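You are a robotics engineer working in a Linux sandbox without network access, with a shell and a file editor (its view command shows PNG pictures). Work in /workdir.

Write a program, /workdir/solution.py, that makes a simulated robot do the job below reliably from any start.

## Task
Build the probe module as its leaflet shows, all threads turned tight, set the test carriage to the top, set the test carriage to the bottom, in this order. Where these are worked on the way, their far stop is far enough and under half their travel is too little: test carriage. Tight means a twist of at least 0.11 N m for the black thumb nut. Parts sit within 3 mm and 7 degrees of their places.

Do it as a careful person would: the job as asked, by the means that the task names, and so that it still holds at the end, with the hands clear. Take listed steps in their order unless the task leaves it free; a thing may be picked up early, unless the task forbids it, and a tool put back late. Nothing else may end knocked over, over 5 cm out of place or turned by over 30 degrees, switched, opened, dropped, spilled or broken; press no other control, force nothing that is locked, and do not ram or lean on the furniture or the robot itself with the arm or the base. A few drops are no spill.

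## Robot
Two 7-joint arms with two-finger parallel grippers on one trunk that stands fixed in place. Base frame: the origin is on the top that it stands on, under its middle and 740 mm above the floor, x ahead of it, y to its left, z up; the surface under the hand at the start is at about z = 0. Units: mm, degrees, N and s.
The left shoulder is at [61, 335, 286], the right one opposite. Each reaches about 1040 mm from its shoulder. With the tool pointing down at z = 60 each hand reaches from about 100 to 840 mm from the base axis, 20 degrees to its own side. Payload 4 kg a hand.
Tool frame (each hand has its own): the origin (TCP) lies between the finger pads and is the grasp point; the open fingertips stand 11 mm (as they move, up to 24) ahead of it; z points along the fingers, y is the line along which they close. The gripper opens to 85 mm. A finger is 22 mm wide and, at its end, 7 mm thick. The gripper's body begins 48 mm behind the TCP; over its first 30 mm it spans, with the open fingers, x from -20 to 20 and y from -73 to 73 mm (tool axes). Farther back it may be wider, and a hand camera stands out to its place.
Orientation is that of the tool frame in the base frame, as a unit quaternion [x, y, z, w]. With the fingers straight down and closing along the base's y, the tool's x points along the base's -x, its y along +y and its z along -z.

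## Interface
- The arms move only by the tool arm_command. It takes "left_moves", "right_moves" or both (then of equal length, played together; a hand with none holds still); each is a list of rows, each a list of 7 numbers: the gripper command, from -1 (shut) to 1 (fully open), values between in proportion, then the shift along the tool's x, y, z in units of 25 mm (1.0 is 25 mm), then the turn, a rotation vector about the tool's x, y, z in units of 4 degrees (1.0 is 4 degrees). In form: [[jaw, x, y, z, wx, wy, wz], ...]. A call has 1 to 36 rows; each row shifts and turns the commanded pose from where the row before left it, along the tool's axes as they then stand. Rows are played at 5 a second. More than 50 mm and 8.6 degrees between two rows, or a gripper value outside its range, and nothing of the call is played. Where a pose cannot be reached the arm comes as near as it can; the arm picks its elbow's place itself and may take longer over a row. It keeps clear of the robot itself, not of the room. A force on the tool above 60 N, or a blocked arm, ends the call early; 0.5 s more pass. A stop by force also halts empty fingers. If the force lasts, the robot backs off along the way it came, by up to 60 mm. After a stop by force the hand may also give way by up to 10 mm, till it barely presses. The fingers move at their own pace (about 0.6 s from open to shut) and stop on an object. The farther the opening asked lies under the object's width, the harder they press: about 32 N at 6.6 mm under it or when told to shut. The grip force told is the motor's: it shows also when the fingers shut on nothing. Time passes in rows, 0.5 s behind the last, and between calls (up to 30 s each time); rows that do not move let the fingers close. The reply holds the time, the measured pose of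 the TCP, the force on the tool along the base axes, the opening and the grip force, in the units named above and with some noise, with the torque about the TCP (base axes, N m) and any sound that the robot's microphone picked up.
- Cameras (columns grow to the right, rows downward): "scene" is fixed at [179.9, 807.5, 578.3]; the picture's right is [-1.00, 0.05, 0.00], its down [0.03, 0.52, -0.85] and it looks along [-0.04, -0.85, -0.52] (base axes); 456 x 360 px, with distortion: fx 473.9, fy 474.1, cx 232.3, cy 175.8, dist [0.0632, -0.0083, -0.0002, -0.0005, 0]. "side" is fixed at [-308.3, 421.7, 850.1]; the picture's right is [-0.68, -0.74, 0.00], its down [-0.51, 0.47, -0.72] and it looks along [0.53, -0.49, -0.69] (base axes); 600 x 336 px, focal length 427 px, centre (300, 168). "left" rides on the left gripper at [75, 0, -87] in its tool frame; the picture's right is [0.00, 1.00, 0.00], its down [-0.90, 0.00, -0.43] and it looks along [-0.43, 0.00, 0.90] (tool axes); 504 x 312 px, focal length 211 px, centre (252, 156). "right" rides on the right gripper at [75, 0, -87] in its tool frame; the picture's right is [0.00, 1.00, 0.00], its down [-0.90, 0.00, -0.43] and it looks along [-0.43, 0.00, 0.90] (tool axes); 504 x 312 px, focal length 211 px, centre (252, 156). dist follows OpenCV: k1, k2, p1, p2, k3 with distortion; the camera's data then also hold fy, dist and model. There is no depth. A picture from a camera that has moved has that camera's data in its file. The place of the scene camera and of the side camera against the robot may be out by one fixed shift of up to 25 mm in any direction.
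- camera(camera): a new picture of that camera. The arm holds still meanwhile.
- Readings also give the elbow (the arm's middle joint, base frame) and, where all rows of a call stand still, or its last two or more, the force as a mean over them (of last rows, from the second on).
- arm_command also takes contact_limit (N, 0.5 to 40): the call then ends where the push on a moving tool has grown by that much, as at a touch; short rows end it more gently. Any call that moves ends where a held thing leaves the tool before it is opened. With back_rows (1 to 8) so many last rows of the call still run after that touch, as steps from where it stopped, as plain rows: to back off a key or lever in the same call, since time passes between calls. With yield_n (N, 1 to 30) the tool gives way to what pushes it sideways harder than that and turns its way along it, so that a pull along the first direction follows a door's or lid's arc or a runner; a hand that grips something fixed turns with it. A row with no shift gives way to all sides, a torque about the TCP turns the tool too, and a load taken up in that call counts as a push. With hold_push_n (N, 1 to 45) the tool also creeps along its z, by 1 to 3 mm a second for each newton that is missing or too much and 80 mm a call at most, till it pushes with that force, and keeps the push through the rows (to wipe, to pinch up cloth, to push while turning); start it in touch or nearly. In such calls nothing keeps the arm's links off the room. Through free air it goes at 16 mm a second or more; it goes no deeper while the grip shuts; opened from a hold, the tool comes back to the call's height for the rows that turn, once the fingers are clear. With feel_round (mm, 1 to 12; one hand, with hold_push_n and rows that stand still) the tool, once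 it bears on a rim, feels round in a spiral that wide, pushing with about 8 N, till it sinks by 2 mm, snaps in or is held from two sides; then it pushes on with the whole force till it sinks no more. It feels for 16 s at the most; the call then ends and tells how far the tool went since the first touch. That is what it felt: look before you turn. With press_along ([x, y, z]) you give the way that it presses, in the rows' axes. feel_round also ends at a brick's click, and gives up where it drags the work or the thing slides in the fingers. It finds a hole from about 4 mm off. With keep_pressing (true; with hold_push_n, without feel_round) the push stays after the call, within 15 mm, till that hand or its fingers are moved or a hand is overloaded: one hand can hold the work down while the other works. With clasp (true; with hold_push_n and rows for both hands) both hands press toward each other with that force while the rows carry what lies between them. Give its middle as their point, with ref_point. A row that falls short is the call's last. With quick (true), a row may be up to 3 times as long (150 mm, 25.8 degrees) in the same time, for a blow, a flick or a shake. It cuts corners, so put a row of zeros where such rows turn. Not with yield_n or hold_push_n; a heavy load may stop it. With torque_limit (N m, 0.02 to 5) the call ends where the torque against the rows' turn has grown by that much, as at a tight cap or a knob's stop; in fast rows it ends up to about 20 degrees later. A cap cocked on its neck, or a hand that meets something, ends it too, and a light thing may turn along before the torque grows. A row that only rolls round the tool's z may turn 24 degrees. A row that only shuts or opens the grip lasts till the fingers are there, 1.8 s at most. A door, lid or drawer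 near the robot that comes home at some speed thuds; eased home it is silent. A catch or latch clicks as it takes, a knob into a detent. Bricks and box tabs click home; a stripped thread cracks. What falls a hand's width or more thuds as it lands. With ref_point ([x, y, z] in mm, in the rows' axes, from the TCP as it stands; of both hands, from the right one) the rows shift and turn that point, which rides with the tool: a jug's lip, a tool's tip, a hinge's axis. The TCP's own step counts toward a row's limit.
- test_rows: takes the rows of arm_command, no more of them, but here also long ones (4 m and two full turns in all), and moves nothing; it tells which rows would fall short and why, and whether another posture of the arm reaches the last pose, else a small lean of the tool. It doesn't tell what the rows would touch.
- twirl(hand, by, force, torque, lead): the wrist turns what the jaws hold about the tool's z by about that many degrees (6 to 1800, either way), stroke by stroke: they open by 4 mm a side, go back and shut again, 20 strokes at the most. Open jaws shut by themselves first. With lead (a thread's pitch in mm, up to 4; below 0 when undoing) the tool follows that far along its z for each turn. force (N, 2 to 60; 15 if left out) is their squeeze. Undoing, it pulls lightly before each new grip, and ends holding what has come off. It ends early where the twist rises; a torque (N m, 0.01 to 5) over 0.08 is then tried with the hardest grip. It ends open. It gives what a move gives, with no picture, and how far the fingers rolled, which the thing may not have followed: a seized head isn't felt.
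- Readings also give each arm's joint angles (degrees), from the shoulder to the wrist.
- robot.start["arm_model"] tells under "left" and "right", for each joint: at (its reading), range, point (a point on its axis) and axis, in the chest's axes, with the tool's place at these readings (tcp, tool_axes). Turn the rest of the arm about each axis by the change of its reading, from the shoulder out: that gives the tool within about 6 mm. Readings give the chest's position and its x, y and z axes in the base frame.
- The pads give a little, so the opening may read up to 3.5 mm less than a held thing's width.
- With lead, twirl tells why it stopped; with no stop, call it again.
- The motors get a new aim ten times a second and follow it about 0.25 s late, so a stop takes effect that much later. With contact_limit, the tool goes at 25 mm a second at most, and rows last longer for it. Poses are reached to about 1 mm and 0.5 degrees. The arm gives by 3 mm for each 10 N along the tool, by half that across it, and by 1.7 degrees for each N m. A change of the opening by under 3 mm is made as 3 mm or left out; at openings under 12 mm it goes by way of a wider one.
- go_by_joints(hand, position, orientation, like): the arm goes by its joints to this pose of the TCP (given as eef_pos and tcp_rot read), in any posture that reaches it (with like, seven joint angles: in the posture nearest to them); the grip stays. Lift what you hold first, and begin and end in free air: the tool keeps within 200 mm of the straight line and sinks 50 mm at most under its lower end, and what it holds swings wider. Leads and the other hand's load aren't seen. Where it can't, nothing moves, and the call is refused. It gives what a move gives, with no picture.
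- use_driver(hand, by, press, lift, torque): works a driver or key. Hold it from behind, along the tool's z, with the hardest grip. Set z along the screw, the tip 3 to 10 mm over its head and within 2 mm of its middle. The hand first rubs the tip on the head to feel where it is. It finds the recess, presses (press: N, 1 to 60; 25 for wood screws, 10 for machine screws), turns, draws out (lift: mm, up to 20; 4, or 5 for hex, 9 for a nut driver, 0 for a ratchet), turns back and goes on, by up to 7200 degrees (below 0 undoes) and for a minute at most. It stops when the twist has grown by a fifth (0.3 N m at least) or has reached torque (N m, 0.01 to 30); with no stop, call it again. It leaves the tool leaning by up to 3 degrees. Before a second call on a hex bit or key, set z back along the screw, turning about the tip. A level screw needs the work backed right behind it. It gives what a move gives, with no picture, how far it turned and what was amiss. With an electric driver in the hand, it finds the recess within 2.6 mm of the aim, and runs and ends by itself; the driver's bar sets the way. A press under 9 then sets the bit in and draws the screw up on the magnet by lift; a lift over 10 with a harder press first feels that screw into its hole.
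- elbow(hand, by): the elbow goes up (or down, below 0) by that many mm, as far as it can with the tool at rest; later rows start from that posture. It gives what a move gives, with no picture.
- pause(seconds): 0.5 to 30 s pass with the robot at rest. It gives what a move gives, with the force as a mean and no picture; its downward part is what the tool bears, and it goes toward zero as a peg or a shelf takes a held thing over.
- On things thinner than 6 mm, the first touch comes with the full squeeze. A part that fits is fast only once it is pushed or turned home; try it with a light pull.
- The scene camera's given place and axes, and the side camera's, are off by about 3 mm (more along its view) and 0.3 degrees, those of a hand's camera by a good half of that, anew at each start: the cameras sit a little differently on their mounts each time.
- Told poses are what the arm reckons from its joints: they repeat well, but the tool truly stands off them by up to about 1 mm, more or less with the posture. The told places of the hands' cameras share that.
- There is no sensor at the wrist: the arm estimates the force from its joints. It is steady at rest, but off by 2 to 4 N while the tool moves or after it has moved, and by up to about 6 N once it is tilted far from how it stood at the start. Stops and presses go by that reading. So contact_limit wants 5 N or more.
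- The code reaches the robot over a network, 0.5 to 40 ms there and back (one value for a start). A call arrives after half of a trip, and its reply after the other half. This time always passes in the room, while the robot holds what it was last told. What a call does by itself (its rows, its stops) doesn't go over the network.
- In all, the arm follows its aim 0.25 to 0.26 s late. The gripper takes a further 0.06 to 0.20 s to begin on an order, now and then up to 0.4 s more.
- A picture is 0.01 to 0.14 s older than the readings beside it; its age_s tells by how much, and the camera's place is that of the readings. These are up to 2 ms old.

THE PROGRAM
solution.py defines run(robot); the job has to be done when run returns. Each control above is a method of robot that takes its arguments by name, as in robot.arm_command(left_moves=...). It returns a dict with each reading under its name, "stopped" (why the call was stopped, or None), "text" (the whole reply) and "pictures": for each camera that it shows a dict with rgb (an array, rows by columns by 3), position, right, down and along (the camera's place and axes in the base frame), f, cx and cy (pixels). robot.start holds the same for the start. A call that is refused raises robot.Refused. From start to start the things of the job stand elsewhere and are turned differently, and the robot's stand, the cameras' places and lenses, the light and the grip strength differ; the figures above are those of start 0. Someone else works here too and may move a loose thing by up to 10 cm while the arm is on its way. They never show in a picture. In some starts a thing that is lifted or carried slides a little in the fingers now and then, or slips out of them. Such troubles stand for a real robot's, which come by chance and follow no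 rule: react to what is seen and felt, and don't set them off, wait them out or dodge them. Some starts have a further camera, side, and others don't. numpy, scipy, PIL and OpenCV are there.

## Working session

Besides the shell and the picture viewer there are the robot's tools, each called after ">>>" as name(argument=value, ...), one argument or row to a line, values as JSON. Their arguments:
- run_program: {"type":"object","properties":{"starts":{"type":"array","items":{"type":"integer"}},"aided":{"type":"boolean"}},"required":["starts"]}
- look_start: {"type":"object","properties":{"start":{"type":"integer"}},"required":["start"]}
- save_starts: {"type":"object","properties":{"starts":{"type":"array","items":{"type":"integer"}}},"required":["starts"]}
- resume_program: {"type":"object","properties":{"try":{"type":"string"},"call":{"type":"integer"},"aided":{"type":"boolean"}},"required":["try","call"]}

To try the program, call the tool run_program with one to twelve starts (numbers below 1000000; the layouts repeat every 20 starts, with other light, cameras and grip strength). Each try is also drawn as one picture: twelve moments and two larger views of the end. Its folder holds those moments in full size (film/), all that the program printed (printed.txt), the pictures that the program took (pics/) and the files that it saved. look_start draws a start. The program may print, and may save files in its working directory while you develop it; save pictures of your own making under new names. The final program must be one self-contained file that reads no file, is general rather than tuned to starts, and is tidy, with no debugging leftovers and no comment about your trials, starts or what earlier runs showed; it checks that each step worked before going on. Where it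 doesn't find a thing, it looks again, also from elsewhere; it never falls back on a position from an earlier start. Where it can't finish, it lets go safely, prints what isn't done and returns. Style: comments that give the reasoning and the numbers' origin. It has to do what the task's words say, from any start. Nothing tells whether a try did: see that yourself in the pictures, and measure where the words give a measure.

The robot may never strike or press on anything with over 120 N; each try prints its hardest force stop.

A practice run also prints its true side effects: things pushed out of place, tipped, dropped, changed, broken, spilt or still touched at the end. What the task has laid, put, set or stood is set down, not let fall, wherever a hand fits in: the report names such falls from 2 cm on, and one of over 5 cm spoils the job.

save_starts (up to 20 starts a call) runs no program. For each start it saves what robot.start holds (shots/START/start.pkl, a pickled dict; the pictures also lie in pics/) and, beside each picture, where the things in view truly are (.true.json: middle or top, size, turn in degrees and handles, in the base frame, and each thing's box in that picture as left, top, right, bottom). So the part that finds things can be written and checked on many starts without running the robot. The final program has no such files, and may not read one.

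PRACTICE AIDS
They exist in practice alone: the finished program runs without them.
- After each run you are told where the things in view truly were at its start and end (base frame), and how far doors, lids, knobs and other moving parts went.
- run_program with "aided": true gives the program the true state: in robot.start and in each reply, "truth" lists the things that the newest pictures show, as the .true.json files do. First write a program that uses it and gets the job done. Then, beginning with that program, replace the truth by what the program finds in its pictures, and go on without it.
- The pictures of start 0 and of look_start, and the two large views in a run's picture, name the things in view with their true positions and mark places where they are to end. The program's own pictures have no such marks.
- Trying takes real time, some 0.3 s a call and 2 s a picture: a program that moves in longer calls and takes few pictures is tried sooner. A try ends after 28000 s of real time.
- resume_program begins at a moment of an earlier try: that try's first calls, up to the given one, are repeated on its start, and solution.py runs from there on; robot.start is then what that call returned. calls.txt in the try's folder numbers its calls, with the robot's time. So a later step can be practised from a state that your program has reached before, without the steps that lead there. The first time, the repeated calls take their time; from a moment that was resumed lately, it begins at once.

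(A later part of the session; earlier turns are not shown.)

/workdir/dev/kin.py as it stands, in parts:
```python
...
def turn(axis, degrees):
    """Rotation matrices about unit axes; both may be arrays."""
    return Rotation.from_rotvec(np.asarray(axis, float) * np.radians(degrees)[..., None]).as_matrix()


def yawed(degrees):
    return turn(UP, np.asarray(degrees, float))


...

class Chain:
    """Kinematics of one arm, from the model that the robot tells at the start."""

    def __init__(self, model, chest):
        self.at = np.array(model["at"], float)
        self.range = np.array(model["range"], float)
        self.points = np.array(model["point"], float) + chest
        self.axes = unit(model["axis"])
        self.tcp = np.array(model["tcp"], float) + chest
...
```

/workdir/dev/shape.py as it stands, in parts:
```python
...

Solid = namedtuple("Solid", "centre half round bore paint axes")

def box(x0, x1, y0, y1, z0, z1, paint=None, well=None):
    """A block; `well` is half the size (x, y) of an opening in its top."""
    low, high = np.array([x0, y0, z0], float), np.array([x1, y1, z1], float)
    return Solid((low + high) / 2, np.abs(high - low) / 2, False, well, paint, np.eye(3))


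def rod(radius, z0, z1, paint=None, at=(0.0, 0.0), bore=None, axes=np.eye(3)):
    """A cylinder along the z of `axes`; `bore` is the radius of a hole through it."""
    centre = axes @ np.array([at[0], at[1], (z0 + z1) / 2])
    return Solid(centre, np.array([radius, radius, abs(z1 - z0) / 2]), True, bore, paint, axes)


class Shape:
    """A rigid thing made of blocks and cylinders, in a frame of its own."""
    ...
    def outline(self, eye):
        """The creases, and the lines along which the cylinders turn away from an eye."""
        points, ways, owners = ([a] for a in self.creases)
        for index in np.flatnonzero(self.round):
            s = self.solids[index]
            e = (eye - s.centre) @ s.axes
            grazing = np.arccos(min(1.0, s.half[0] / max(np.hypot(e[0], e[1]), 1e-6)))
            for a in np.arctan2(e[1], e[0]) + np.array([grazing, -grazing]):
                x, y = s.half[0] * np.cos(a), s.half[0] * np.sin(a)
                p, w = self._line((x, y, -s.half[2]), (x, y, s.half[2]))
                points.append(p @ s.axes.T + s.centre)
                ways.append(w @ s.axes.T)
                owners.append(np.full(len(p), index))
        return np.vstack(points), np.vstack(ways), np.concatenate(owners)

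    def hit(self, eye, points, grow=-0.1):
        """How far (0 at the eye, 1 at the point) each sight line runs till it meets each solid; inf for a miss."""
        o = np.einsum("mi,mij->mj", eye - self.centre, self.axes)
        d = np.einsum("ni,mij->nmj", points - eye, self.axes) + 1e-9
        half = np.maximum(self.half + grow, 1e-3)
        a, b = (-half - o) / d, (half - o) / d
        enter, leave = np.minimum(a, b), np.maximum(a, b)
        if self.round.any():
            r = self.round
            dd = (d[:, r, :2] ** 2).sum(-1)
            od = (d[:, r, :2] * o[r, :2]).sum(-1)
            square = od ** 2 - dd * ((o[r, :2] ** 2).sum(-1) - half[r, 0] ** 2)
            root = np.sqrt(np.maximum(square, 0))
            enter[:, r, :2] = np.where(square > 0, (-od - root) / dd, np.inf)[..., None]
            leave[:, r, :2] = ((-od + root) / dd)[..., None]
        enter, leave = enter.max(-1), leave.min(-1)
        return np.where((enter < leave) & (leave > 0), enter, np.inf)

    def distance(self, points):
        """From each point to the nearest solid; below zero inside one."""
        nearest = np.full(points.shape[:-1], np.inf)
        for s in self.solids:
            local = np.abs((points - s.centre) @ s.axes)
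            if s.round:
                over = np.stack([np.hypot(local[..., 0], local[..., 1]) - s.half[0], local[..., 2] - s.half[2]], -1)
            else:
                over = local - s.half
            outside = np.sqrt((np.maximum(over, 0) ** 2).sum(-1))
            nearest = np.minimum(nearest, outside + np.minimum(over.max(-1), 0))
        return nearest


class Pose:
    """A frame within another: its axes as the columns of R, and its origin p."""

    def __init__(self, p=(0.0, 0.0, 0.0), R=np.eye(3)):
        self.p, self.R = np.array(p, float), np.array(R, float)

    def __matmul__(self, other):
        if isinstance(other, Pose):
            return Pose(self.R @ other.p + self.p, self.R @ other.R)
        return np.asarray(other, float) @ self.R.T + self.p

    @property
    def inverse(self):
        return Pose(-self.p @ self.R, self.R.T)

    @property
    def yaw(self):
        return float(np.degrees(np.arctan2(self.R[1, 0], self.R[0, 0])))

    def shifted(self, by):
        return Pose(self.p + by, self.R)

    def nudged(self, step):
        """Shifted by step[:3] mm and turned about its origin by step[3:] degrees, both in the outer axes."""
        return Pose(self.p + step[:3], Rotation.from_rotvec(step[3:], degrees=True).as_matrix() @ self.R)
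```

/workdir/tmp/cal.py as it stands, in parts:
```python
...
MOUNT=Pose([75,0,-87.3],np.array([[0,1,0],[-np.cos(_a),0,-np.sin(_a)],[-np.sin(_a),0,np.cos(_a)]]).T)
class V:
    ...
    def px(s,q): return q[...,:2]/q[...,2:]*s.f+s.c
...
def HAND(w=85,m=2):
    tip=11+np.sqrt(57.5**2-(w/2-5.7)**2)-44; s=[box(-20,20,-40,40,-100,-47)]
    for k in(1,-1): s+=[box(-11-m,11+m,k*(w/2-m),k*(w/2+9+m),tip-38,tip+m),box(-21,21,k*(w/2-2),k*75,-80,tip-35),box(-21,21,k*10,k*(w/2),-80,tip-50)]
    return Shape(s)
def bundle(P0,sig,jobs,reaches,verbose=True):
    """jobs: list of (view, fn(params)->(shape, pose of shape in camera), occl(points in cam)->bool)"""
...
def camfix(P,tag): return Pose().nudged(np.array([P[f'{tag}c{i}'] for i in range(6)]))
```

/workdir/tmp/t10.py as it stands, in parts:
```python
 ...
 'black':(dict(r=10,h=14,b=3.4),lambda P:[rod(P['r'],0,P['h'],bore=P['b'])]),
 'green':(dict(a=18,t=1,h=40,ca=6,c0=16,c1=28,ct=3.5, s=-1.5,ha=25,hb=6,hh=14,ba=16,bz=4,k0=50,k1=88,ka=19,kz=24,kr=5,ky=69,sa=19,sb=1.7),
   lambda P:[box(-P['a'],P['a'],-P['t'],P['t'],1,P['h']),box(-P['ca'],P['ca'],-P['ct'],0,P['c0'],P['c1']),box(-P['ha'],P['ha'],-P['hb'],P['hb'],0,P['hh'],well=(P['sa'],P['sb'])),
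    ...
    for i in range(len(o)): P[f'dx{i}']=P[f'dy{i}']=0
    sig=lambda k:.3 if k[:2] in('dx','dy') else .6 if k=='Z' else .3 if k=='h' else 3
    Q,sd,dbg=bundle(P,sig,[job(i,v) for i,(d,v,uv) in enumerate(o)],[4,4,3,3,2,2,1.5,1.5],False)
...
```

View /workdir/tmp/a.png

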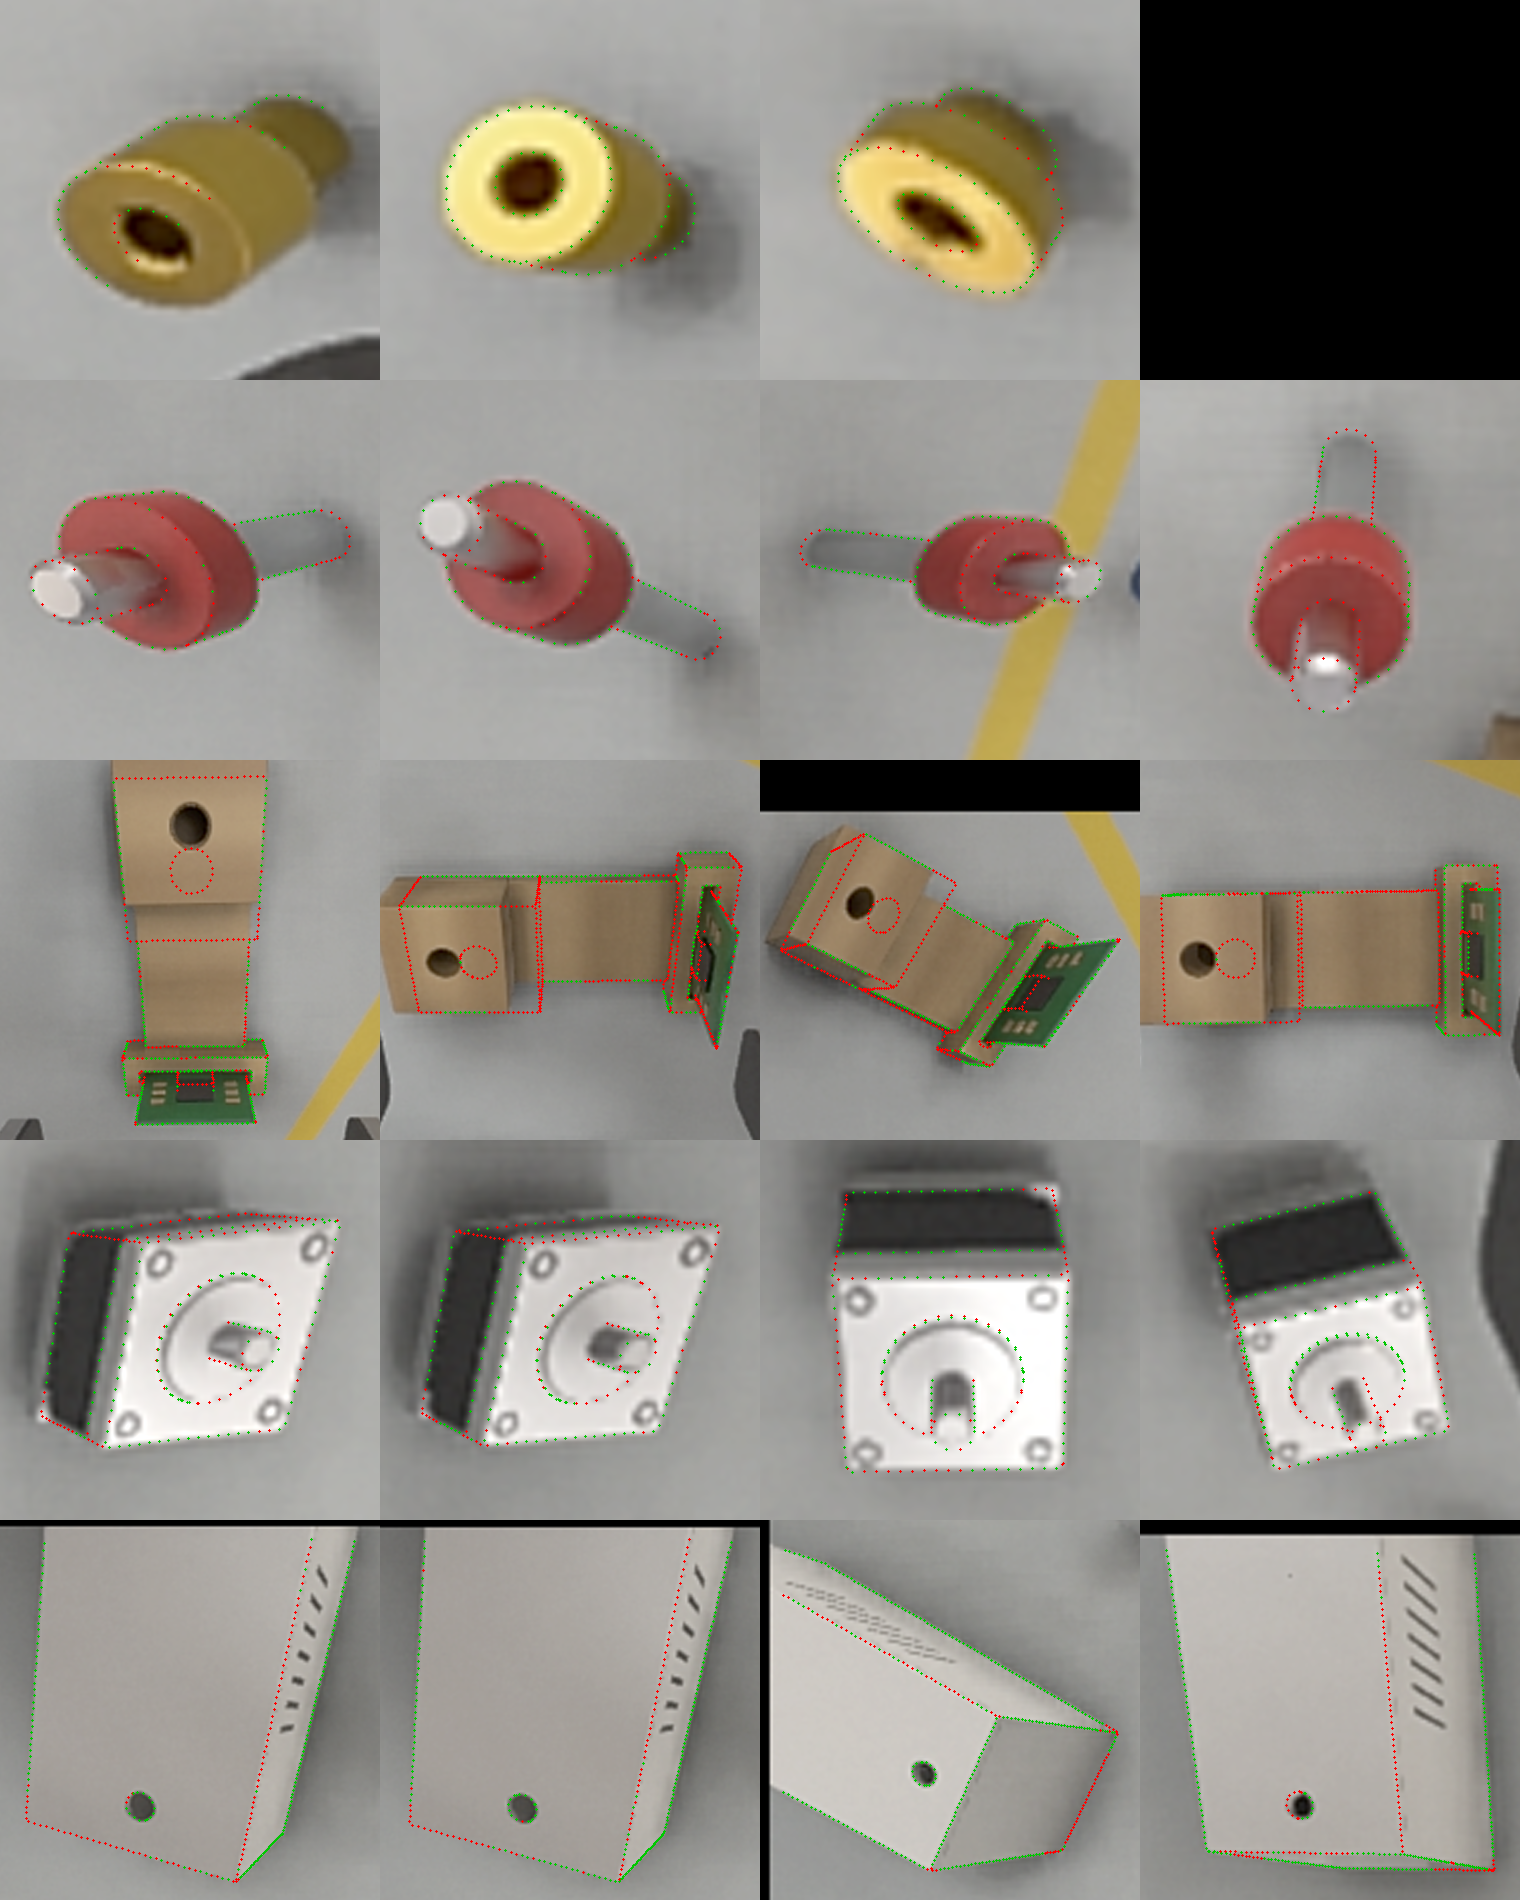

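```bash
cd /workdir/tmp; export OMP_NUM_THREADS=1 OPENBLAS_NUM_THREADS=1; cat t6.py; sed -i 's/k0=50,k1=88,ka=19,kz=24,kr=5,ky=69/k0=59.5,k1=95.5,ka=18,kz=24,kr=4.6,ky=77.5/; s/c0=16,c1=28/c0=20,c1=31/; s/t=1,h=40/t=.8,h=40/; s/ha=25,hb=6/ha=25,hb=7.5/; s/ba=16,bz=4/ba=18,bz=5/; s/sa=19,sb=1.7/sa=19.8,sb=2.4/' t10.py; sed -i "s/.3 if k=='h' else 3/.3 if k=='h' else .02 if k=='t' and key=='green' else 3/" t10.py; python t10.py | grep green; python -c "
import pickle;print({k:round(float(v),1) for k,v in pickle.load(open('stand2.pkl','rb')).items() if len(k)<6})"
```

```text
from t5 import *
P.update(pickle.load(open('stand.pkl','rb'))); P={k:v for k,v in P.items() if k[0]!='v'}; P.update(under=45,az0=45,top=54,az1=54,s0=-5.5,s1=2.5,sz=63,mz=62,tz0=272,tz1=281,gz=51,gr=8,stz=132,d=49,d2=49,c0=146,c1=160,cw=24,rr=5,ry=28,bz0=40)
hand=HAND(); jobs=[]
for arm in('left','right'):
    pass
fs=[f for f in sorted(glob.glob('../runs/006_start0/pics/*.png')) if '000_' not in f and '098' not in f]
def mk(v,j):
    def fn(P):
        tool=v.tool.nudged(np.array([P[f'v{j}_{i}'] for i in range(6)]))
        return stand(P),(tool@MOUNT@camfix(P,v.arm)).inverse@Pose([P['X'],P['Y'],0],yawed(P['yaw']))
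    return fn
for j,f in enumerate(fs):
    v=V(f)
    for i in range(6): P[f'v{j}_{i}']=0
    jobs.append((v,mk(v,j),lambda q,p:(hand.hit(MOUNT.p,MOUNT@q).min(1)<1)|(q[:,1]/q[:,2]>.58)))
sig=lambda k:(.4 if k[-1] in '012' else .07) if k[0]=='v' else ((2 if k[-1] in'012' else .17) if k[:-1] in('leftc','rightc') else 3)
R,sd,dbg=bundle(P,sig,jobs,[3,3,2.5,2,2,2,1.5,1.5,1.5])
print({k:round(float(v),2) for k,v in R.items() if k[0]!='v'})
print(np.array([[R[f'v{j}_{i}'] for i in range(3)] for j in range(len(fs))]).T)
pickle.dump(R,open('stand2.pkl','wb'))
draw(dbg,[2,5,10,12,14,25],'a.png',660,3)
green sensor board3 [382.0, 229.0, 20.0] a=17.9(0.1) t=0.8(0.0) h=39.8(0.2) ca=5.8(0.1) c0=14.2(0.3) c1=31.4(0.4) ct=2.5(0.1) s=-1.5(3.0) ha=25.1(0.1) hb=7.7(0.1) hh=14.0(0.2) ba=18.0(0.0) bz=5.3(0.2) k0=60.1(0.1) k1=95.7(0.2) ka=17.9(0.0) kz=23.8(0.2) kr=4.9(0.0) ky=77.9(0.1) sa=19.9(0.1) sb=2.4(0.1) X=382.0(0.2) Y=228.8(0.1) yaw=-67.2(0.0) Z=-0.3(0.3)
{'X': 295.6, 'Y': 54.9, 'yaw': -0.1, 'top': 53.0, 'pl': 64.1, 'pw': 30.9, 'under': 43.9, 's0': -4.8, 's1': 0.8, 'sw': 21.1, 'sz': 62.5, 'm': 20.6, 'mo': 17.4, 'mi': 14.3, 'mz': 60.5, 'r': 3.2, 'stz': 130.2, 'd': 49.1, 'hr': 7.1, 'hx': -24.5, 'b0': 111.8, 'b1': 133.0, 'aw': 20.2, 'az0': 44.2, 'az1': 52.7, 'bw': 39.3, 'bz0': 44.2, 'bz1': 102.2, 'gr': 7.7, 'g0': 33.7, 'g1': 77.0, 'gx': 83.6, 'gz': 49.7, 'f0': 94.9, 'f1': 169.2, 'fw': 59.6, 'fz': 9.2, 't0': 112.3, 't1': 163.1, 'tw': 41.7, 'tz0': 276.2, 'tz1': 282.4, 'c0': 146.4, 'c1': 157.4, 'cw': 26.1, 'rr': 4.9, 'rx': 124.7, 'ry': 27.9, 'd2': 48.7, 'v0_0': -0.1, 'v0_1': -0.3, 'v0_2': 0.0, 'v0_3': 0.0, 'v0_4': -0.0, 'v0_5': -0.0, 'v1_0': 0.1, 'v1_1': 0.0, 'v1_2': 0.1, 'v1_3': 0.0, 'v1_4': -0.0, 'v1_5': -0.0, 'v2_0': 0.2, 'v2_1': 0.0, 'v2_2': -0.0, 'v2_3': -0.0, 'v2_4': -0.0, 'v2_5': 0.0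, 'v3_0': 0.3, 'v3_1': -0.0, 'v3_2': 0.1, 'v3_3': -0.0, 'v3_4': 0.0, 'v3_5': 0.0, 'v4_0': 0.2, 'v4_1': -0.1, 'v4_2': -0.2, 'v4_3': 0.0, 'v4_4': 0.0, 'v4_5': 0.0, 'v5_0': 0.2, 'v5_1': -0.1, 'v5_2': -0.4, 'v5_3': -0.0, 'v5_4': 0.0, 'v5_5': 0.1, 'v6_0': 0.1, 'v6_1': -0.0, 'v6_2': -0.3, 'v6_3': -0.0, 'v6_4': 0.1, 'v6_5': 0.0, 'v7_0': 0.2, 'v7_1': 0.2, 'v7_2': 0.4, 'v7_3': -0.0, 'v7_4': -0.0, 'v7_5': -0.0, 'v8_0': 0.2, 'v8_1': 0.1, 'v8_2': 0.0, 'v8_3': -0.0, 'v8_4': -0.0, 'v8_5': -0.0, 'v9_0': 0.3, 'v9_1': -0.1, 'v9_2': -0.4, 'v9_3': -0.0, 'v9_4': 0.0, 'v9_5': -0.0, 'v10_0': -0.0, 'v10_1': -0.1, 'v10_2': -0.3, 'v10_3': -0.0, 'v10_4': 0.0, 'v10_5': -0.0, 'v11_0': 0.2, 'v11_1': 0.4, 'v11_2': -0.0, 'v11_3': 0.0, 'v11_4': 0.0, 'v11_5': 0.0, 'v12_0': 0.2, 'v12_1': 0.8, 'v12_2': -0.0, 'v12_3': 0.1, 'v12_4': -0.0, 'v12_5': 0.0, 'v13_0': 0.1, 'v13_1': -0.0, 'v13_2': -0.1, 'v13_3': -0.0, 'v13_4': -0.0, 'v13_5': 0.0, 'v14_0': 0.1, 'v14_1': 0.1, 'v14_2': 0.1, 'v14_3': -0.0, 'v14_4': 0.0, 'v14_5': -0.0, 'v15_0': 0.1, 'v15_1': -0.2, 'v15_2': 0.0, 'v15_3': -0.0, 'v15_4': 0.0, 'v15_5': 0.0, 'v16_0': -0.2, 'v16_1': -0.2, 'v16_2': 0.2, 'v16_3': -0.0, 'v16_4': -0.0, 'v16_5': -0.0, 'v17_0': 0.1, 'v17_1': -0.0, 'v17_2': -0.2, 'v17_3': -0.0, 'v17_4': -0.0, 'v17_5': -0.0, 'v18_0': -0.2, 'v18_1': -0.2, 'v18_2': 0.3, 'v18_3': 0.0, 'v18_4': 0.0, 'v18_5': -0.0, 'v19_0': -0.1, 'v19_1': -0.0, 'v19_2': 0.2, 'v19_3': -0.0, 'v19_4': 0.0, 'v19_5': -0.0, 'v20_0': -0.1, 'v20_1': -0.3, 'v20_2': 0.1, 'v20_3': -0.0, 'v20_4': -0.0, 'v20_5': -0.0, 'v21_0': -0.1, 'v21_1': 0.3, 'v21_2': -0.2, 'v21_3': 0.0, 'v21_4': 0.0, 'v21_5': 0.1, 'v22_0': -0.5, 'v22_1': -0.9, 'v22_2': -0.0, 'v22_3': -0.1, 'v22_4': 0.0, 'v22_5': -0.0, 'v23_0': -0.2, 'v23_1': -0.0, 'v23_2': 0.2, 'v23_3': -0.0, 'v23_4': 0.0, 'v23_5': 0.0, 'v24_0':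 -0.4, 'v24_1': 0.1, 'v24_2': -0.2, 'v24_3': 0.0, 'v24_4': 0.0, 'v24_5': 0.0, 'v25_0': -0.6, 'v25_1': 0.3, 'v25_2': -0.3, 'v25_3': -0.0, 'v25_4': 0.0, 'v25_5': 0.1}
```

```bash
cd /workdir/tmp; export OMP_NUM_THREADS=1 OPENBLAS_NUM_THREADS=1; cat > t11.py <<'E'
from t5 import *
import t5
FIX={'left':[0.81,2.01,-0.57,-0.05,0.1,0.15],'right':[-0.48,0.67,0.99,-0.06,0.01,-0.01]}
P={k:v for k,v in pickle.load(open('stand2.pkl','rb')).items() if k[0]!='v'}
P.update(s0=-5.5,s1=2.5,sz=64,top=54,under=45,mz=62,wi=1.6,wl=18.6,tz0=274,tz1=282,c0=141,c1=158,cw=24)
for a in FIX:
    for i in range(6): P[f'{a}c{i}']=FIX[a][i]
def stand(P):
    s=t5.stand(P).solids; s[1]=s[1]._replace(bore=(P['wi'],P['wl'])); return Shape(s,3)
hand=HAND(); jobs=[]
fs=[f for f in sorted(glob.glob('../runs/006_start0/pics/*.png')) if '000_' not in f and '098' not in f]
def mk(v,j):
    def fn(P):
        tool=v.tool.nudged(np.array([P[f'v{j}_{i}'] for i in range(6)]))
        return stand(P),(tool@MOUNT@camfix(P,v.arm)).inverse@Pose([P['X'],P['Y'],0],yawed(P['yaw']))
    return fn
for j,f in enumerate(fs):
    v=V(f)
    for i in range(6): P[f'v{j}_{i}']=0
    jobs.append((v,mk(v,j),lambda q,p:(hand.hit(MOUNT.p,MOUNT@q).min(1)<1)|(q[:,1]/q[:,2]>.58)))
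sig=lambda k:(.3 if k[-1] in '012' else .05) if k[0]=='v' else ((.2 if k[-1] in'012' else .1) if k[:-1] in('leftc','rightc') else 3)
R,sd,dbg=bundle(P,sig,jobs,[2,2,2,1.5,1.5,1.5,1.2,1.2],False)
print({k:round(float(v),2) for k,v in R.items() if k[0]!='v'})
print(np.array([[R[f'v{j}_{i}'] for i in range(3)] for j in range(len(fs))]).T.round(1))
ims=[]
for v,uv,n,off,wt in dbg:
    q=(v.tool@MOUNT@camfix(R,v.arm)).inverse@np.array([R['X']+5,R['Y'],58]); c=v.px(q); d=np.linalg.norm(q)
    if d>175 or not(40<c[0]<460 and 20<c[1]<220): continue
    s=500/(80*v.f/d); M=np.array([[s,0,250-s*c[0]],[0,s,250-s*c[1]]]); im=cv2.warpAffine((255*(v.bgr/255.)**.7).astype(np.uint8),M,(500,500),flags=cv2.INTER_CUBIC)
    for a,w in zip(uv,wt): cv2.circle(im,tuple(((a-c)*s+250).round().astype(int)),1,(0,200,0) if w>1 else (0,0,255),-1)
    cv2.putText(im,v.name[-13:-4],(2,12),0,.4,(0,0,255)); ims.append(im)
print(len(ims)); ims=(ims+[0*ims[0]]*6)[:6]; cv2.imwrite('a.png',np.vstack([np.hstack(ims[:3]),np.hstack(ims[3:])]))
E
python t11.py
```

```text
{'X': 295.42, 'Y': 55.04, 'yaw': -0.08, 'top': 54.04, 'pl': 64.08, 'pw': 30.97, 'under': 44.46, 's0': -4.68, 's1': 3.62, 'sw': 21.17, 'sz': 63.32, 'm': 20.93, 'mo': 17.42, 'mi': 14.38, 'mz': 61.39, 'r': 3.18, 'stz': 130.84, 'd': 49.02, 'hr': 7.16, 'hx': -24.35, 'b0': 112.42, 'b1': 133.69, 'aw': 20.3, 'az0': 44.64, 'az1': 53.3, 'bw': 39.43, 'bz0': 44.82, 'bz1': 103.01, 'gr': 7.63, 'g0': 33.79, 'g1': 77.19, 'gx': 83.99, 'gz': 50.33, 'f0': 95.6, 'f1': 170.08, 'fw': 59.77, 'fz': 9.59, 't0': 112.48, 't1': 163.39, 'tw': 41.73, 'tz0': 277.52, 'tz1': 283.56, 'c0': 141.8, 'c1': 158.17, 'cw': 24.71, 'rr': 4.89, 'rx': 125.34, 'ry': 27.95, 'leftc0': 0.81, 'leftc1': 2.23, 'leftc2': -0.17, 'leftc3': -0.08, 'leftc4': 0.1, 'leftc5': 0.19, 'rightc0': -0.69,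 'rightc1': 0.51, 'rightc2': 1.1, 'rightc3': -0.06, 'rightc4': 0.03, 'rightc5': -0.11, 'd2': 49.08, 'wi': 1.56, 'wl': 21.1}
[[-0.   0.2  0.3  0.2  0.3  0.3  0.2  0.3  0.2  0.2 -0.1  0.2  0.2  0.1  0.2  0.2 -0.   0.2 -0.3 -0.3 -0.2 -0.3 -0.6 -0.4 -0.5 -0.5]
 [-0.2  0.1  0.  -0.1 -0.  -0.1  0.2  0.2  0.1 -0.   0.   0.5  0.7  0.   0.  -0.1  0.2 -0.1 -0.1 -0.  -0.1 -0.6 -0.7 -0.   0.   0.1]
 [ 0.1  0.1 -0.1 -0.1 -0.2 -0.4 -0.2  0.2 -0.1 -0.3 -0.3 -0.2  0.   0.   0.1  0.   0.2 -0.   0.2  0.1  0.  -0.2 -0.1  0.  -0.3 -0.3]]
0Traceback (most recent call last):
  File "/workdir/tmp/t11.py", line 32, in <module>
    print(len(ims)); ims=(ims+[0*ims[0]]*6)[:6]; cv2.imwrite('a.png',np.vstack([np.hstack(ims[:3]),np.hstack(ims[3:])]))
                                 ~~~^^^
IndexError: list index out of range
```

View /workdir/tmp/a.png

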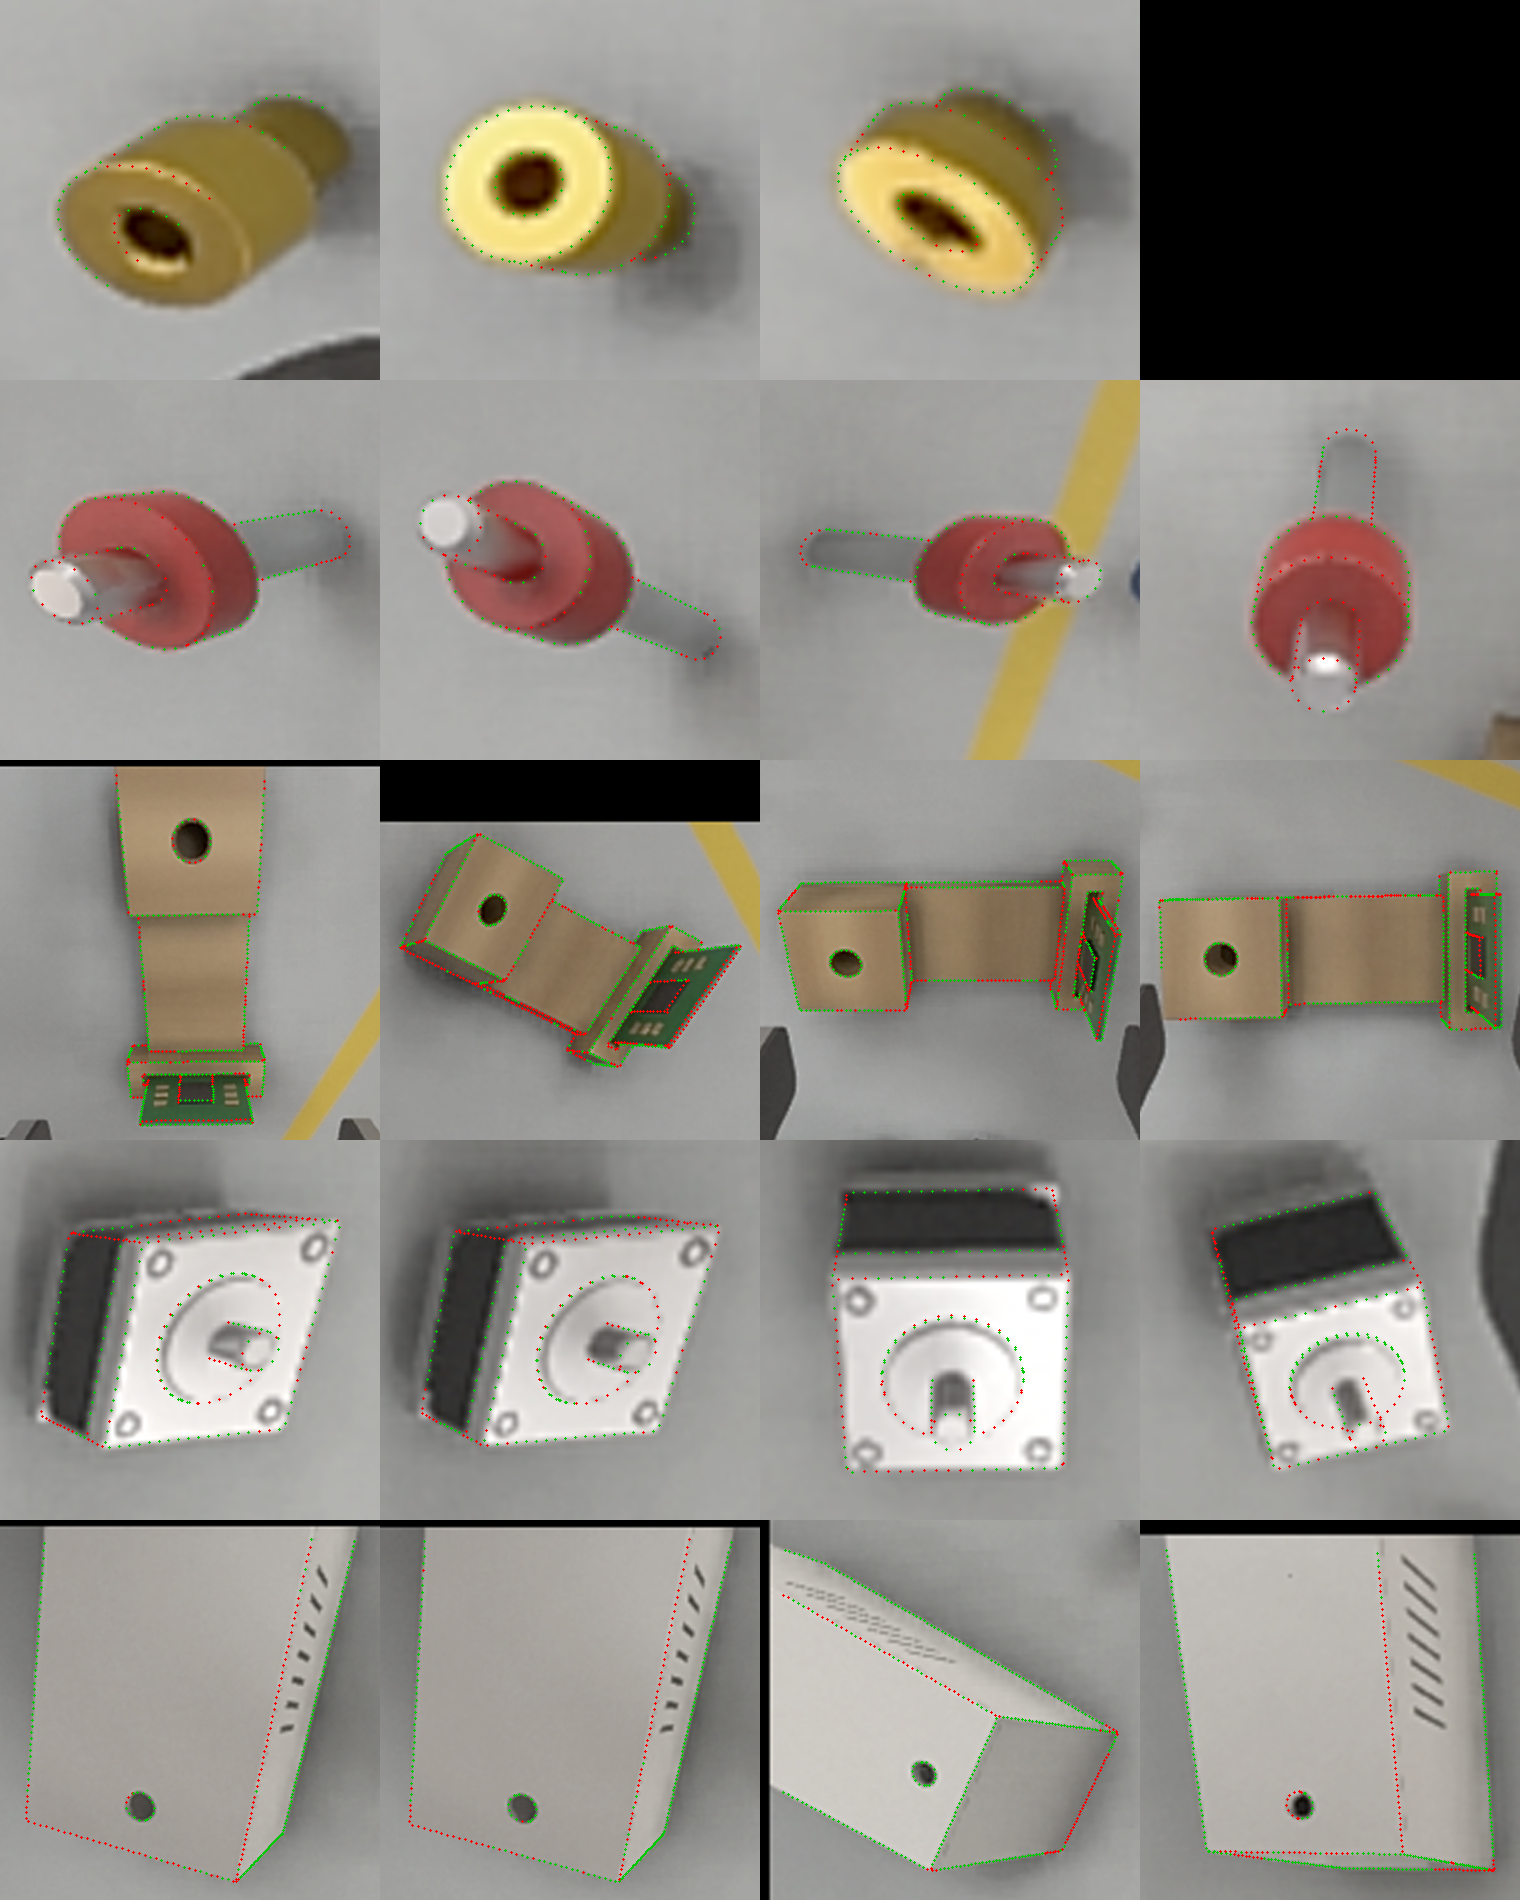

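```bash
cd /workdir/dev; cat > geom.py <<'E'
# ----------------------------------------------------------------------------- geometry

X, Y, UP = np.eye(3)
FINGERS_DOWN = np.diag([-1.0, 1.0, -1.0])


def unit(v):
    v = np.asarray(v, float)
    return v / np.maximum(np.linalg.norm(v, axis=-1, keepdims=True), 1e-9)


def turn(axis, degrees):
    """Rotation matrices about unit axes; both may be arrays."""
    return Rotation.from_rotvec(np.asarray(axis, float) * np.radians(degrees)[..., None]).as_matrix()


def pointing(yaw, pitch=0.0, roll=0.0):
    """The tool's axes. At yaw 0 the fingers close along y and the camera looks toward +x; pitch tips them that way."""
    return turn(UP, yaw) @ turn(Y, -pitch) @ turn(X, roll) @ FINGERS_DOWN


def wrap(degrees, period=360.0):
    return (degrees + period / 2) % period - period / 2


def angle(a, b):
    return float(np.degrees(np.arccos(np.clip(unit(a) @ unit(b), -1, 1))))


def lattice(*ticks):
    return np.stack(np.meshgrid(*ticks, indexing="ij"), -1).reshape(-1, len(ticks)).astype(float)


class Pose:
    """A frame within another: its axes as the columns of R, and its origin p."""

    def __init__(self, p=(0.0, 0.0, 0.0), R=np.eye(3)):
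        self.p, self.R = np.array(p, float), np.array(R, float)

    def __matmul__(self, other):
        if isinstance(other, Pose):
            return Pose(self.R @ other.p + self.p, self.R @ other.R)
        return np.asarray(other, float) @ self.R.T + self.p

    @property
    def inverse(self):
        return Pose(-self.p @ self.R, self.R.T)

    @property
    def z(self):
        return self.R[:, 2]

    @property
    def yaw(self):
        """The heading of the y axis, which stays level when a hand is pitched or a part is laid on its side."""
        return float(np.degrees(np.arctan2(-self.R[0, 1], self.R[1, 1])))

    @property
    def tilt(self):
        return angle(self.z, UP)

    def shifted(self, by):
        return Pose(self.p + by, self.R)

    def turned(self, degrees):
        """Turned about its own z."""
        return Pose(self.p, self.R @ turn(UP, degrees))

    def way_to(self, other, shift, degrees):
        """The poses on the straight way to another, in even steps of at most this shift and turn."""
        twist = Rotation.from_matrix(self.R.T @ other.R).as_rotvec(degrees=True)
        count = int(max(np.linalg.norm(other.p - self.p) / shift, np.linalg.norm(twist) / degrees)) + 1
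        return [Pose(self.p + t * (other.p - self.p), self.R @ turn(twist, t)) for t in np.arange(1, count + 1) / count]


Solid = namedtuple("Solid", "centre half round bore paint axes")


def box(x0, x1, y0, y1, z0, z1, paint=None, well=None, axes=np.eye(3)):
    """A block; `well` is half the size (x, y) of an opening in its top."""
    low, high = np.array([x0, y0, z0], float), np.array([x1, y1, z1], float)
    return Solid(axes @ (low + high) / 2, np.abs(high - low) / 2, False, well, paint, axes)


def rod(radius, z0, z1, paint=None, at=(0.0, 0.0), bore=None, axes=np.eye(3)):
    """A cylinder along the z of `axes`; `bore` is the radius of a hole through it."""
    centre = axes @ np.array([at[0], at[1], (z0 + z1) / 2])
    return Solid(centre, np.array([radius, radius, abs(z1 - z0) / 2]), True, bore, paint, axes)


def stroke(a, b, spacing):
    """Points along a straight edge, and its direction at each."""
    a, b = np.array(a, float), np.array(b, float)
    count = max(2, round(np.linalg.norm(b - a) / spacing))
    return a + (np.arange(count)[:, None] + 0.5) / count * (b - a), np.tile(unit(b - a), (count, 1))


def ring(radius, z, spacing):
    """Points along a circle about the z axis, and its direction at each."""
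    a = np.linspace(0, 2 * np.pi, max(10, round(2 * np.pi * radius / spacing)), endpoint=False)
    c, s = np.cos(a), np.sin(a)
    return np.stack([radius * c, radius * s, z + 0 * a], 1), np.stack([-s, c, 0 * a], 1)


def joined(pieces):
    return tuple(np.vstack(column) for column in zip(*pieces))


class Shape:
    """A rigid thing made of blocks and cylinders, in a frame of its own; `marks` are further edges to be seen on it."""

    def __init__(self, solids, spacing=1.5, marks=()):
        self.solids, self.spacing = solids, spacing
        self.centre = np.array([s.centre for s in solids])
        self.half = np.array([s.half for s in solids])
        self.axes = np.array([s.axes for s in solids])
        self.round = np.array([s.round for s in solids])
        self.creases = joined(self.edges(spacing) + list(marks))
        self.skin = joined(self.edges(max(spacing, 5)))[0]
        self.middle = (self.skin.min(0) + self.skin.max(0)) / 2
        self.radius = np.linalg.norm(self.skin - self.middle, axis=1).max()

    def edges(self, spacing):
        found = []
        for s in self.solids:
            x, y, z = s.half
            if s.round:
                pieces = [ring(r, h, spacing) for r in (x, s.bore) if r for h in {-z, z}]
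            else:
                loops = [(x, y, -z), (x, y, z)] + ([(*s.bore, z)] if s.bore else [])
                around = [(1, 1), (-1, 1), (-1, -1), (1, -1)]
                pieces = [stroke((i * x, j * y, -z), (i * x, j * y, z), spacing) for i, j in around]
                pieces += [stroke((i * a, j * b, h), (k * a, m * b, h), spacing)
                           for a, b, h in loops for (i, j), (k, m) in zip(around, around[1:] + around[:1])]
            found += [(p @ s.axes.T + s.centre, way @ s.axes.T) for p, way in pieces]
        return found

    def outline(self, eye):
        """The creases, and the lines along which the cylinders turn away from an eye."""
        pieces = [self.creases]
        for s in self.solids:
            if s.round and s.half[2] > 1:
                e = (eye - s.centre) @ s.axes
                grazing = np.arccos(min(1.0, s.half[0] / max(np.hypot(e[0], e[1]), 1e-6)))
                for a in np.arctan2(e[1], e[0]) + np.array([grazing, -grazing]):
                    x, y = s.half[0] * np.cos(a), s.half[0] * np.sin(a)
                    p, way = stroke((x, y, -s.half[2]), (x, y, s.half[2]), self.spacing)
                    pieces.append((p @ s.axes.T + s.centre, way @ s.axes.T))
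        return joined(pieces)

    def hit(self, eye, points, grow=-0.1):
        """How far (0 at the eye, 1 at the point) each sight line runs till it meets each solid; inf for a miss."""
        o = np.einsum("mi,mij->mj", eye - self.centre, self.axes)
        d = np.einsum("ni,mij->nmj", points - eye, self.axes, optimize=True) + 1e-9
        half = np.maximum(self.half + grow, 1e-3)
        a, b = (-half - o) / d, (half - o) / d
        enter, leave = np.minimum(a, b), np.maximum(a, b)
        if self.round.any():
            r = self.round
            dd = (d[:, r, :2] ** 2).sum(-1)
            od = (d[:, r, :2] * o[r, :2]).sum(-1)
            square = od ** 2 - dd * ((o[r, :2] ** 2).sum(-1) - half[r, 0] ** 2)
            root = np.sqrt(np.maximum(square, 0))
            enter[:, r, :2] = np.where(square > 0, (-od - root) / dd, np.inf)[..., None]
            leave[:, r, :2] = ((-od + root) / dd)[..., None]
        enter, leave = enter.max(-1), leave.min(-1)
        return np.where((enter < leave) & (enter > 0), enter, np.inf)

    def distance(self, points):
        """From each point to the nearest solid; below zero inside one."""
        nearest = np.full(points.shape[:-1], np.inf)
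        for s in self.solids:
            x, y, z = np.abs(np.moveaxis((points - s.centre) @ s.axes, -1, 0))
            over = [np.hypot(x, y) - s.half[0]] if s.round else [x - s.half[0], y - s.half[1]]
            over.append(z - s.half[2])
            outside = np.sqrt(sum(np.maximum(o, 0) ** 2 for o in over))
            nearest = np.minimum(nearest, outside + np.minimum(np.maximum.reduce(over), 0))
        return nearest


class Thing:
    """A shape and where it is believed to be; the pose is None while that is unknown."""

    def __init__(self, shape, pose=None):
        self.shape, self.pose = shape, pose

    @property
    def middle(self):
        return self.pose @ self.shape.middle

    def distance(self, points):
        return self.shape.distance(self.pose.inverse @ points)


def clearance(shape, poses, things, enough=30.0):
    """The gap between a shape at each of some poses and the nearest thing; no more than `enough` is told."""
    p, R = np.array([pose.p for pose in poses]), np.array([pose.R for pose in poses])
    middles = R @ shape.middle + p
    gap = np.full(len(p), enough)
    for thing in things:
        near = thing.distance(middles) < shape.radius + enough
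        if not near.any():
            continue
        # Two solids come nearest on an edge of one or the other, so each one's edges are tried against the other.
        mine = thing.distance(shape.skin @ R[near].transpose(0, 2, 1) + p[near, None]).min(1)
        skin = thing.pose @ thing.shape.skin
        skin = skin[cdist(skin, middles[near]).min(1) < shape.radius + enough]
        theirs = shape.distance((skin - p[near, None]) @ R[near]).min(1, initial=enough)
        gap[near] = np.minimum(gap[near], np.minimum(mine, theirs))
    return gap

E
python - <<'E'
s=open('kin.py').read(); s=s[s.index('class Chain'):]
open('chain.py','w').write('\n# ----------------------------------------------------------------------------- kinematics\n\n'+s+'\n')
E
cat > head.py <<'E'
"""Builds the probe module on its test stand, then runs the test carriage to the top and to the bottom."""

from collections import namedtuple
from functools import cached_property, lru_cache

import cv2
import numpy as np
from scipy.spatial.distance import cdist
from scipy.spatial.transform import Rotation

E
cd ../tmp; python - <<'E'
import pickle,json,numpy as np
s=pickle.load(open('../shots/0/start.pkl','rb')); print(s.keys()); print(s['arm_model']['left']['range'], s['arm_model']['right']['range']); print({k:(v if k!='rgb' else v.shape) for k,v in s['pictures']['left'].items()})
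import glob
for i in range(20):
    T={}
    for f in glob.glob(f'../shots/{i}/pics/*.true.json'):
        for t in json.load(open(f))['things']: T[t['name']+str(t['centre'])]=t
    c=[t for t in T.values() if t['name']=='test carriage'][0]['centre']; o=np.array([c[0]-70,c[1]+2,0])
    print(i,o[:2],[(t['name'][:9],(t['centre']-o).astype(int).tolist(),t['size'],t['yaw'],t['tilt']) for t in T.values() if 'leaflet' in t['name'] or t.get('tilt',0)])
E
```

```text
dict_keys(['stopped', 'text', 'time', 'left_eef_pos', 'left_tcp_rot', 'left_wrist_force', 'left_moment', 'left_gripper_width', 'left_gripper_force', 'left_joint angles', 'left_elbow', 'right_eef_pos', 'right_tcp_rot', 'right_wrist_force', 'right_moment', 'right_gripper_width', 'right_gripper_force', 'right_joint angles', 'right_elbow', 'chest position', 'chest axes', 'pictures', 'arm_model'])
[[-175.0, 175.0], [-126.0, 126.0], [-175.0, 175.0], [2.0, 145.0], [-175.0, 175.0], [-117.0, 117.0], [-175.0, 175.0]] [[-175.0, 175.0], [-126.0, 126.0], [-175.0, 175.0], [2.0, 145.0], [-175.0, 175.0], [-117.0, 117.0], [-175.0, 175.0]]
{'position': array([283.4, 112.9, 446.2]), 'right': array([3.0e-04, 1.0e+00, 1.1e-03]), 'down': array([ 9.026e-01, -7.000e-04,  4.305e-01]), 'along': array([ 4.305e-01,  9.000e-04, -9.026e-01]), 'f': 210.7, 'cx': 252.0, 'cy': 156.0, 'age_s': 0.04, 'rgb': (312, 504, 3)}
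0 [295.  55.] [('probe mod', [289, -254, 133], [420.0, 193.0, 265.0], -89.0, 0)]
1 [345.  55.] [('red probe', [73, 169, 8], [18.0, 18.0, 56.0], 24.0, 86), ('probe mod', [277, -261, 133], [420.0, 193.0, 265.0], -92.0, 0)]
2 [245.   5.] [('probe mod', [264, -268, 133], [420.0, 193.0, 265.0], -96.0, 0)]
3 [345.   5.] [('probe mod', [281, -272, 133], [420.0, 193.0, 265.0], -90.0, 0)]
4 [345.  55.] [('probe mod', [281, -272, 133], [420.0, 193.0, 265.0], -90.0, 0)]
5 [295.  55.] [('spacer tu', [69, -52, 29], [15.0, 15.0, 58.0], -172.0, 1), ('probe mod', [276, -273, 133], [420.0, 193.0, 265.0], -95.0, 0)]
6 [295.   5.] [('probe mod', [246, -252, 133], [420.0, 193.0, 265.0], -100.0, 0)]
7 [345.  55.] [('probe mod', [252, -255, 133], [420.0, 193.0, 265.0], -99.0, 0)]
8 [345.   5.] []
9 [345.  55.] [('probe mod', [256, -252, 133], [420.0, 193.0, 265.0], -97.0, 0)]
10 [345.  55.] [('probe mod', [285, -276, 133], [420.0, 193.0, 265.0], -90.0, 0)]
11 [295.  55.] [('probe mod', [249, -243, 133], [420.0, 193.0, 265.0], -101.0, 0)]
12 [345.  55.] [('probe mod', [276, -217, 133], [420.0, 193.0, 265.0], -95.0, 0)]
13 [295.   5.] [('probe mod', [259, -241, 133], [420.0, 193.0, 265.0], -100.0, 0)]
14 [345.  55.] [('probe mod', [288, -255, 133], [420.0, 193.0, 265.0], -88.0, 0)]
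15 [345.   5.] [('probe mod', [281, -257, 133], [420.0, 193.0, 265.0], -94.0, 0)]
16 [345.  55.] [('probe mod', [258, -266, 133], [420.0, 193.0, 265.0], -97.0, 0)]
17 [345.  55.] [('probe mod', [286, -238, 133], [420.0, 193.0, 265.0], -89.0, 0)]
18 [345.  55.] [('probe mod', [281, -234, 133], [420.0, 193.0, 265.0], -92.0, 0)]
19 [345.  55.] [('probe mod', [277, -265, 133], [420.0, 193.0, 265.0], -93.0, 0)]
```

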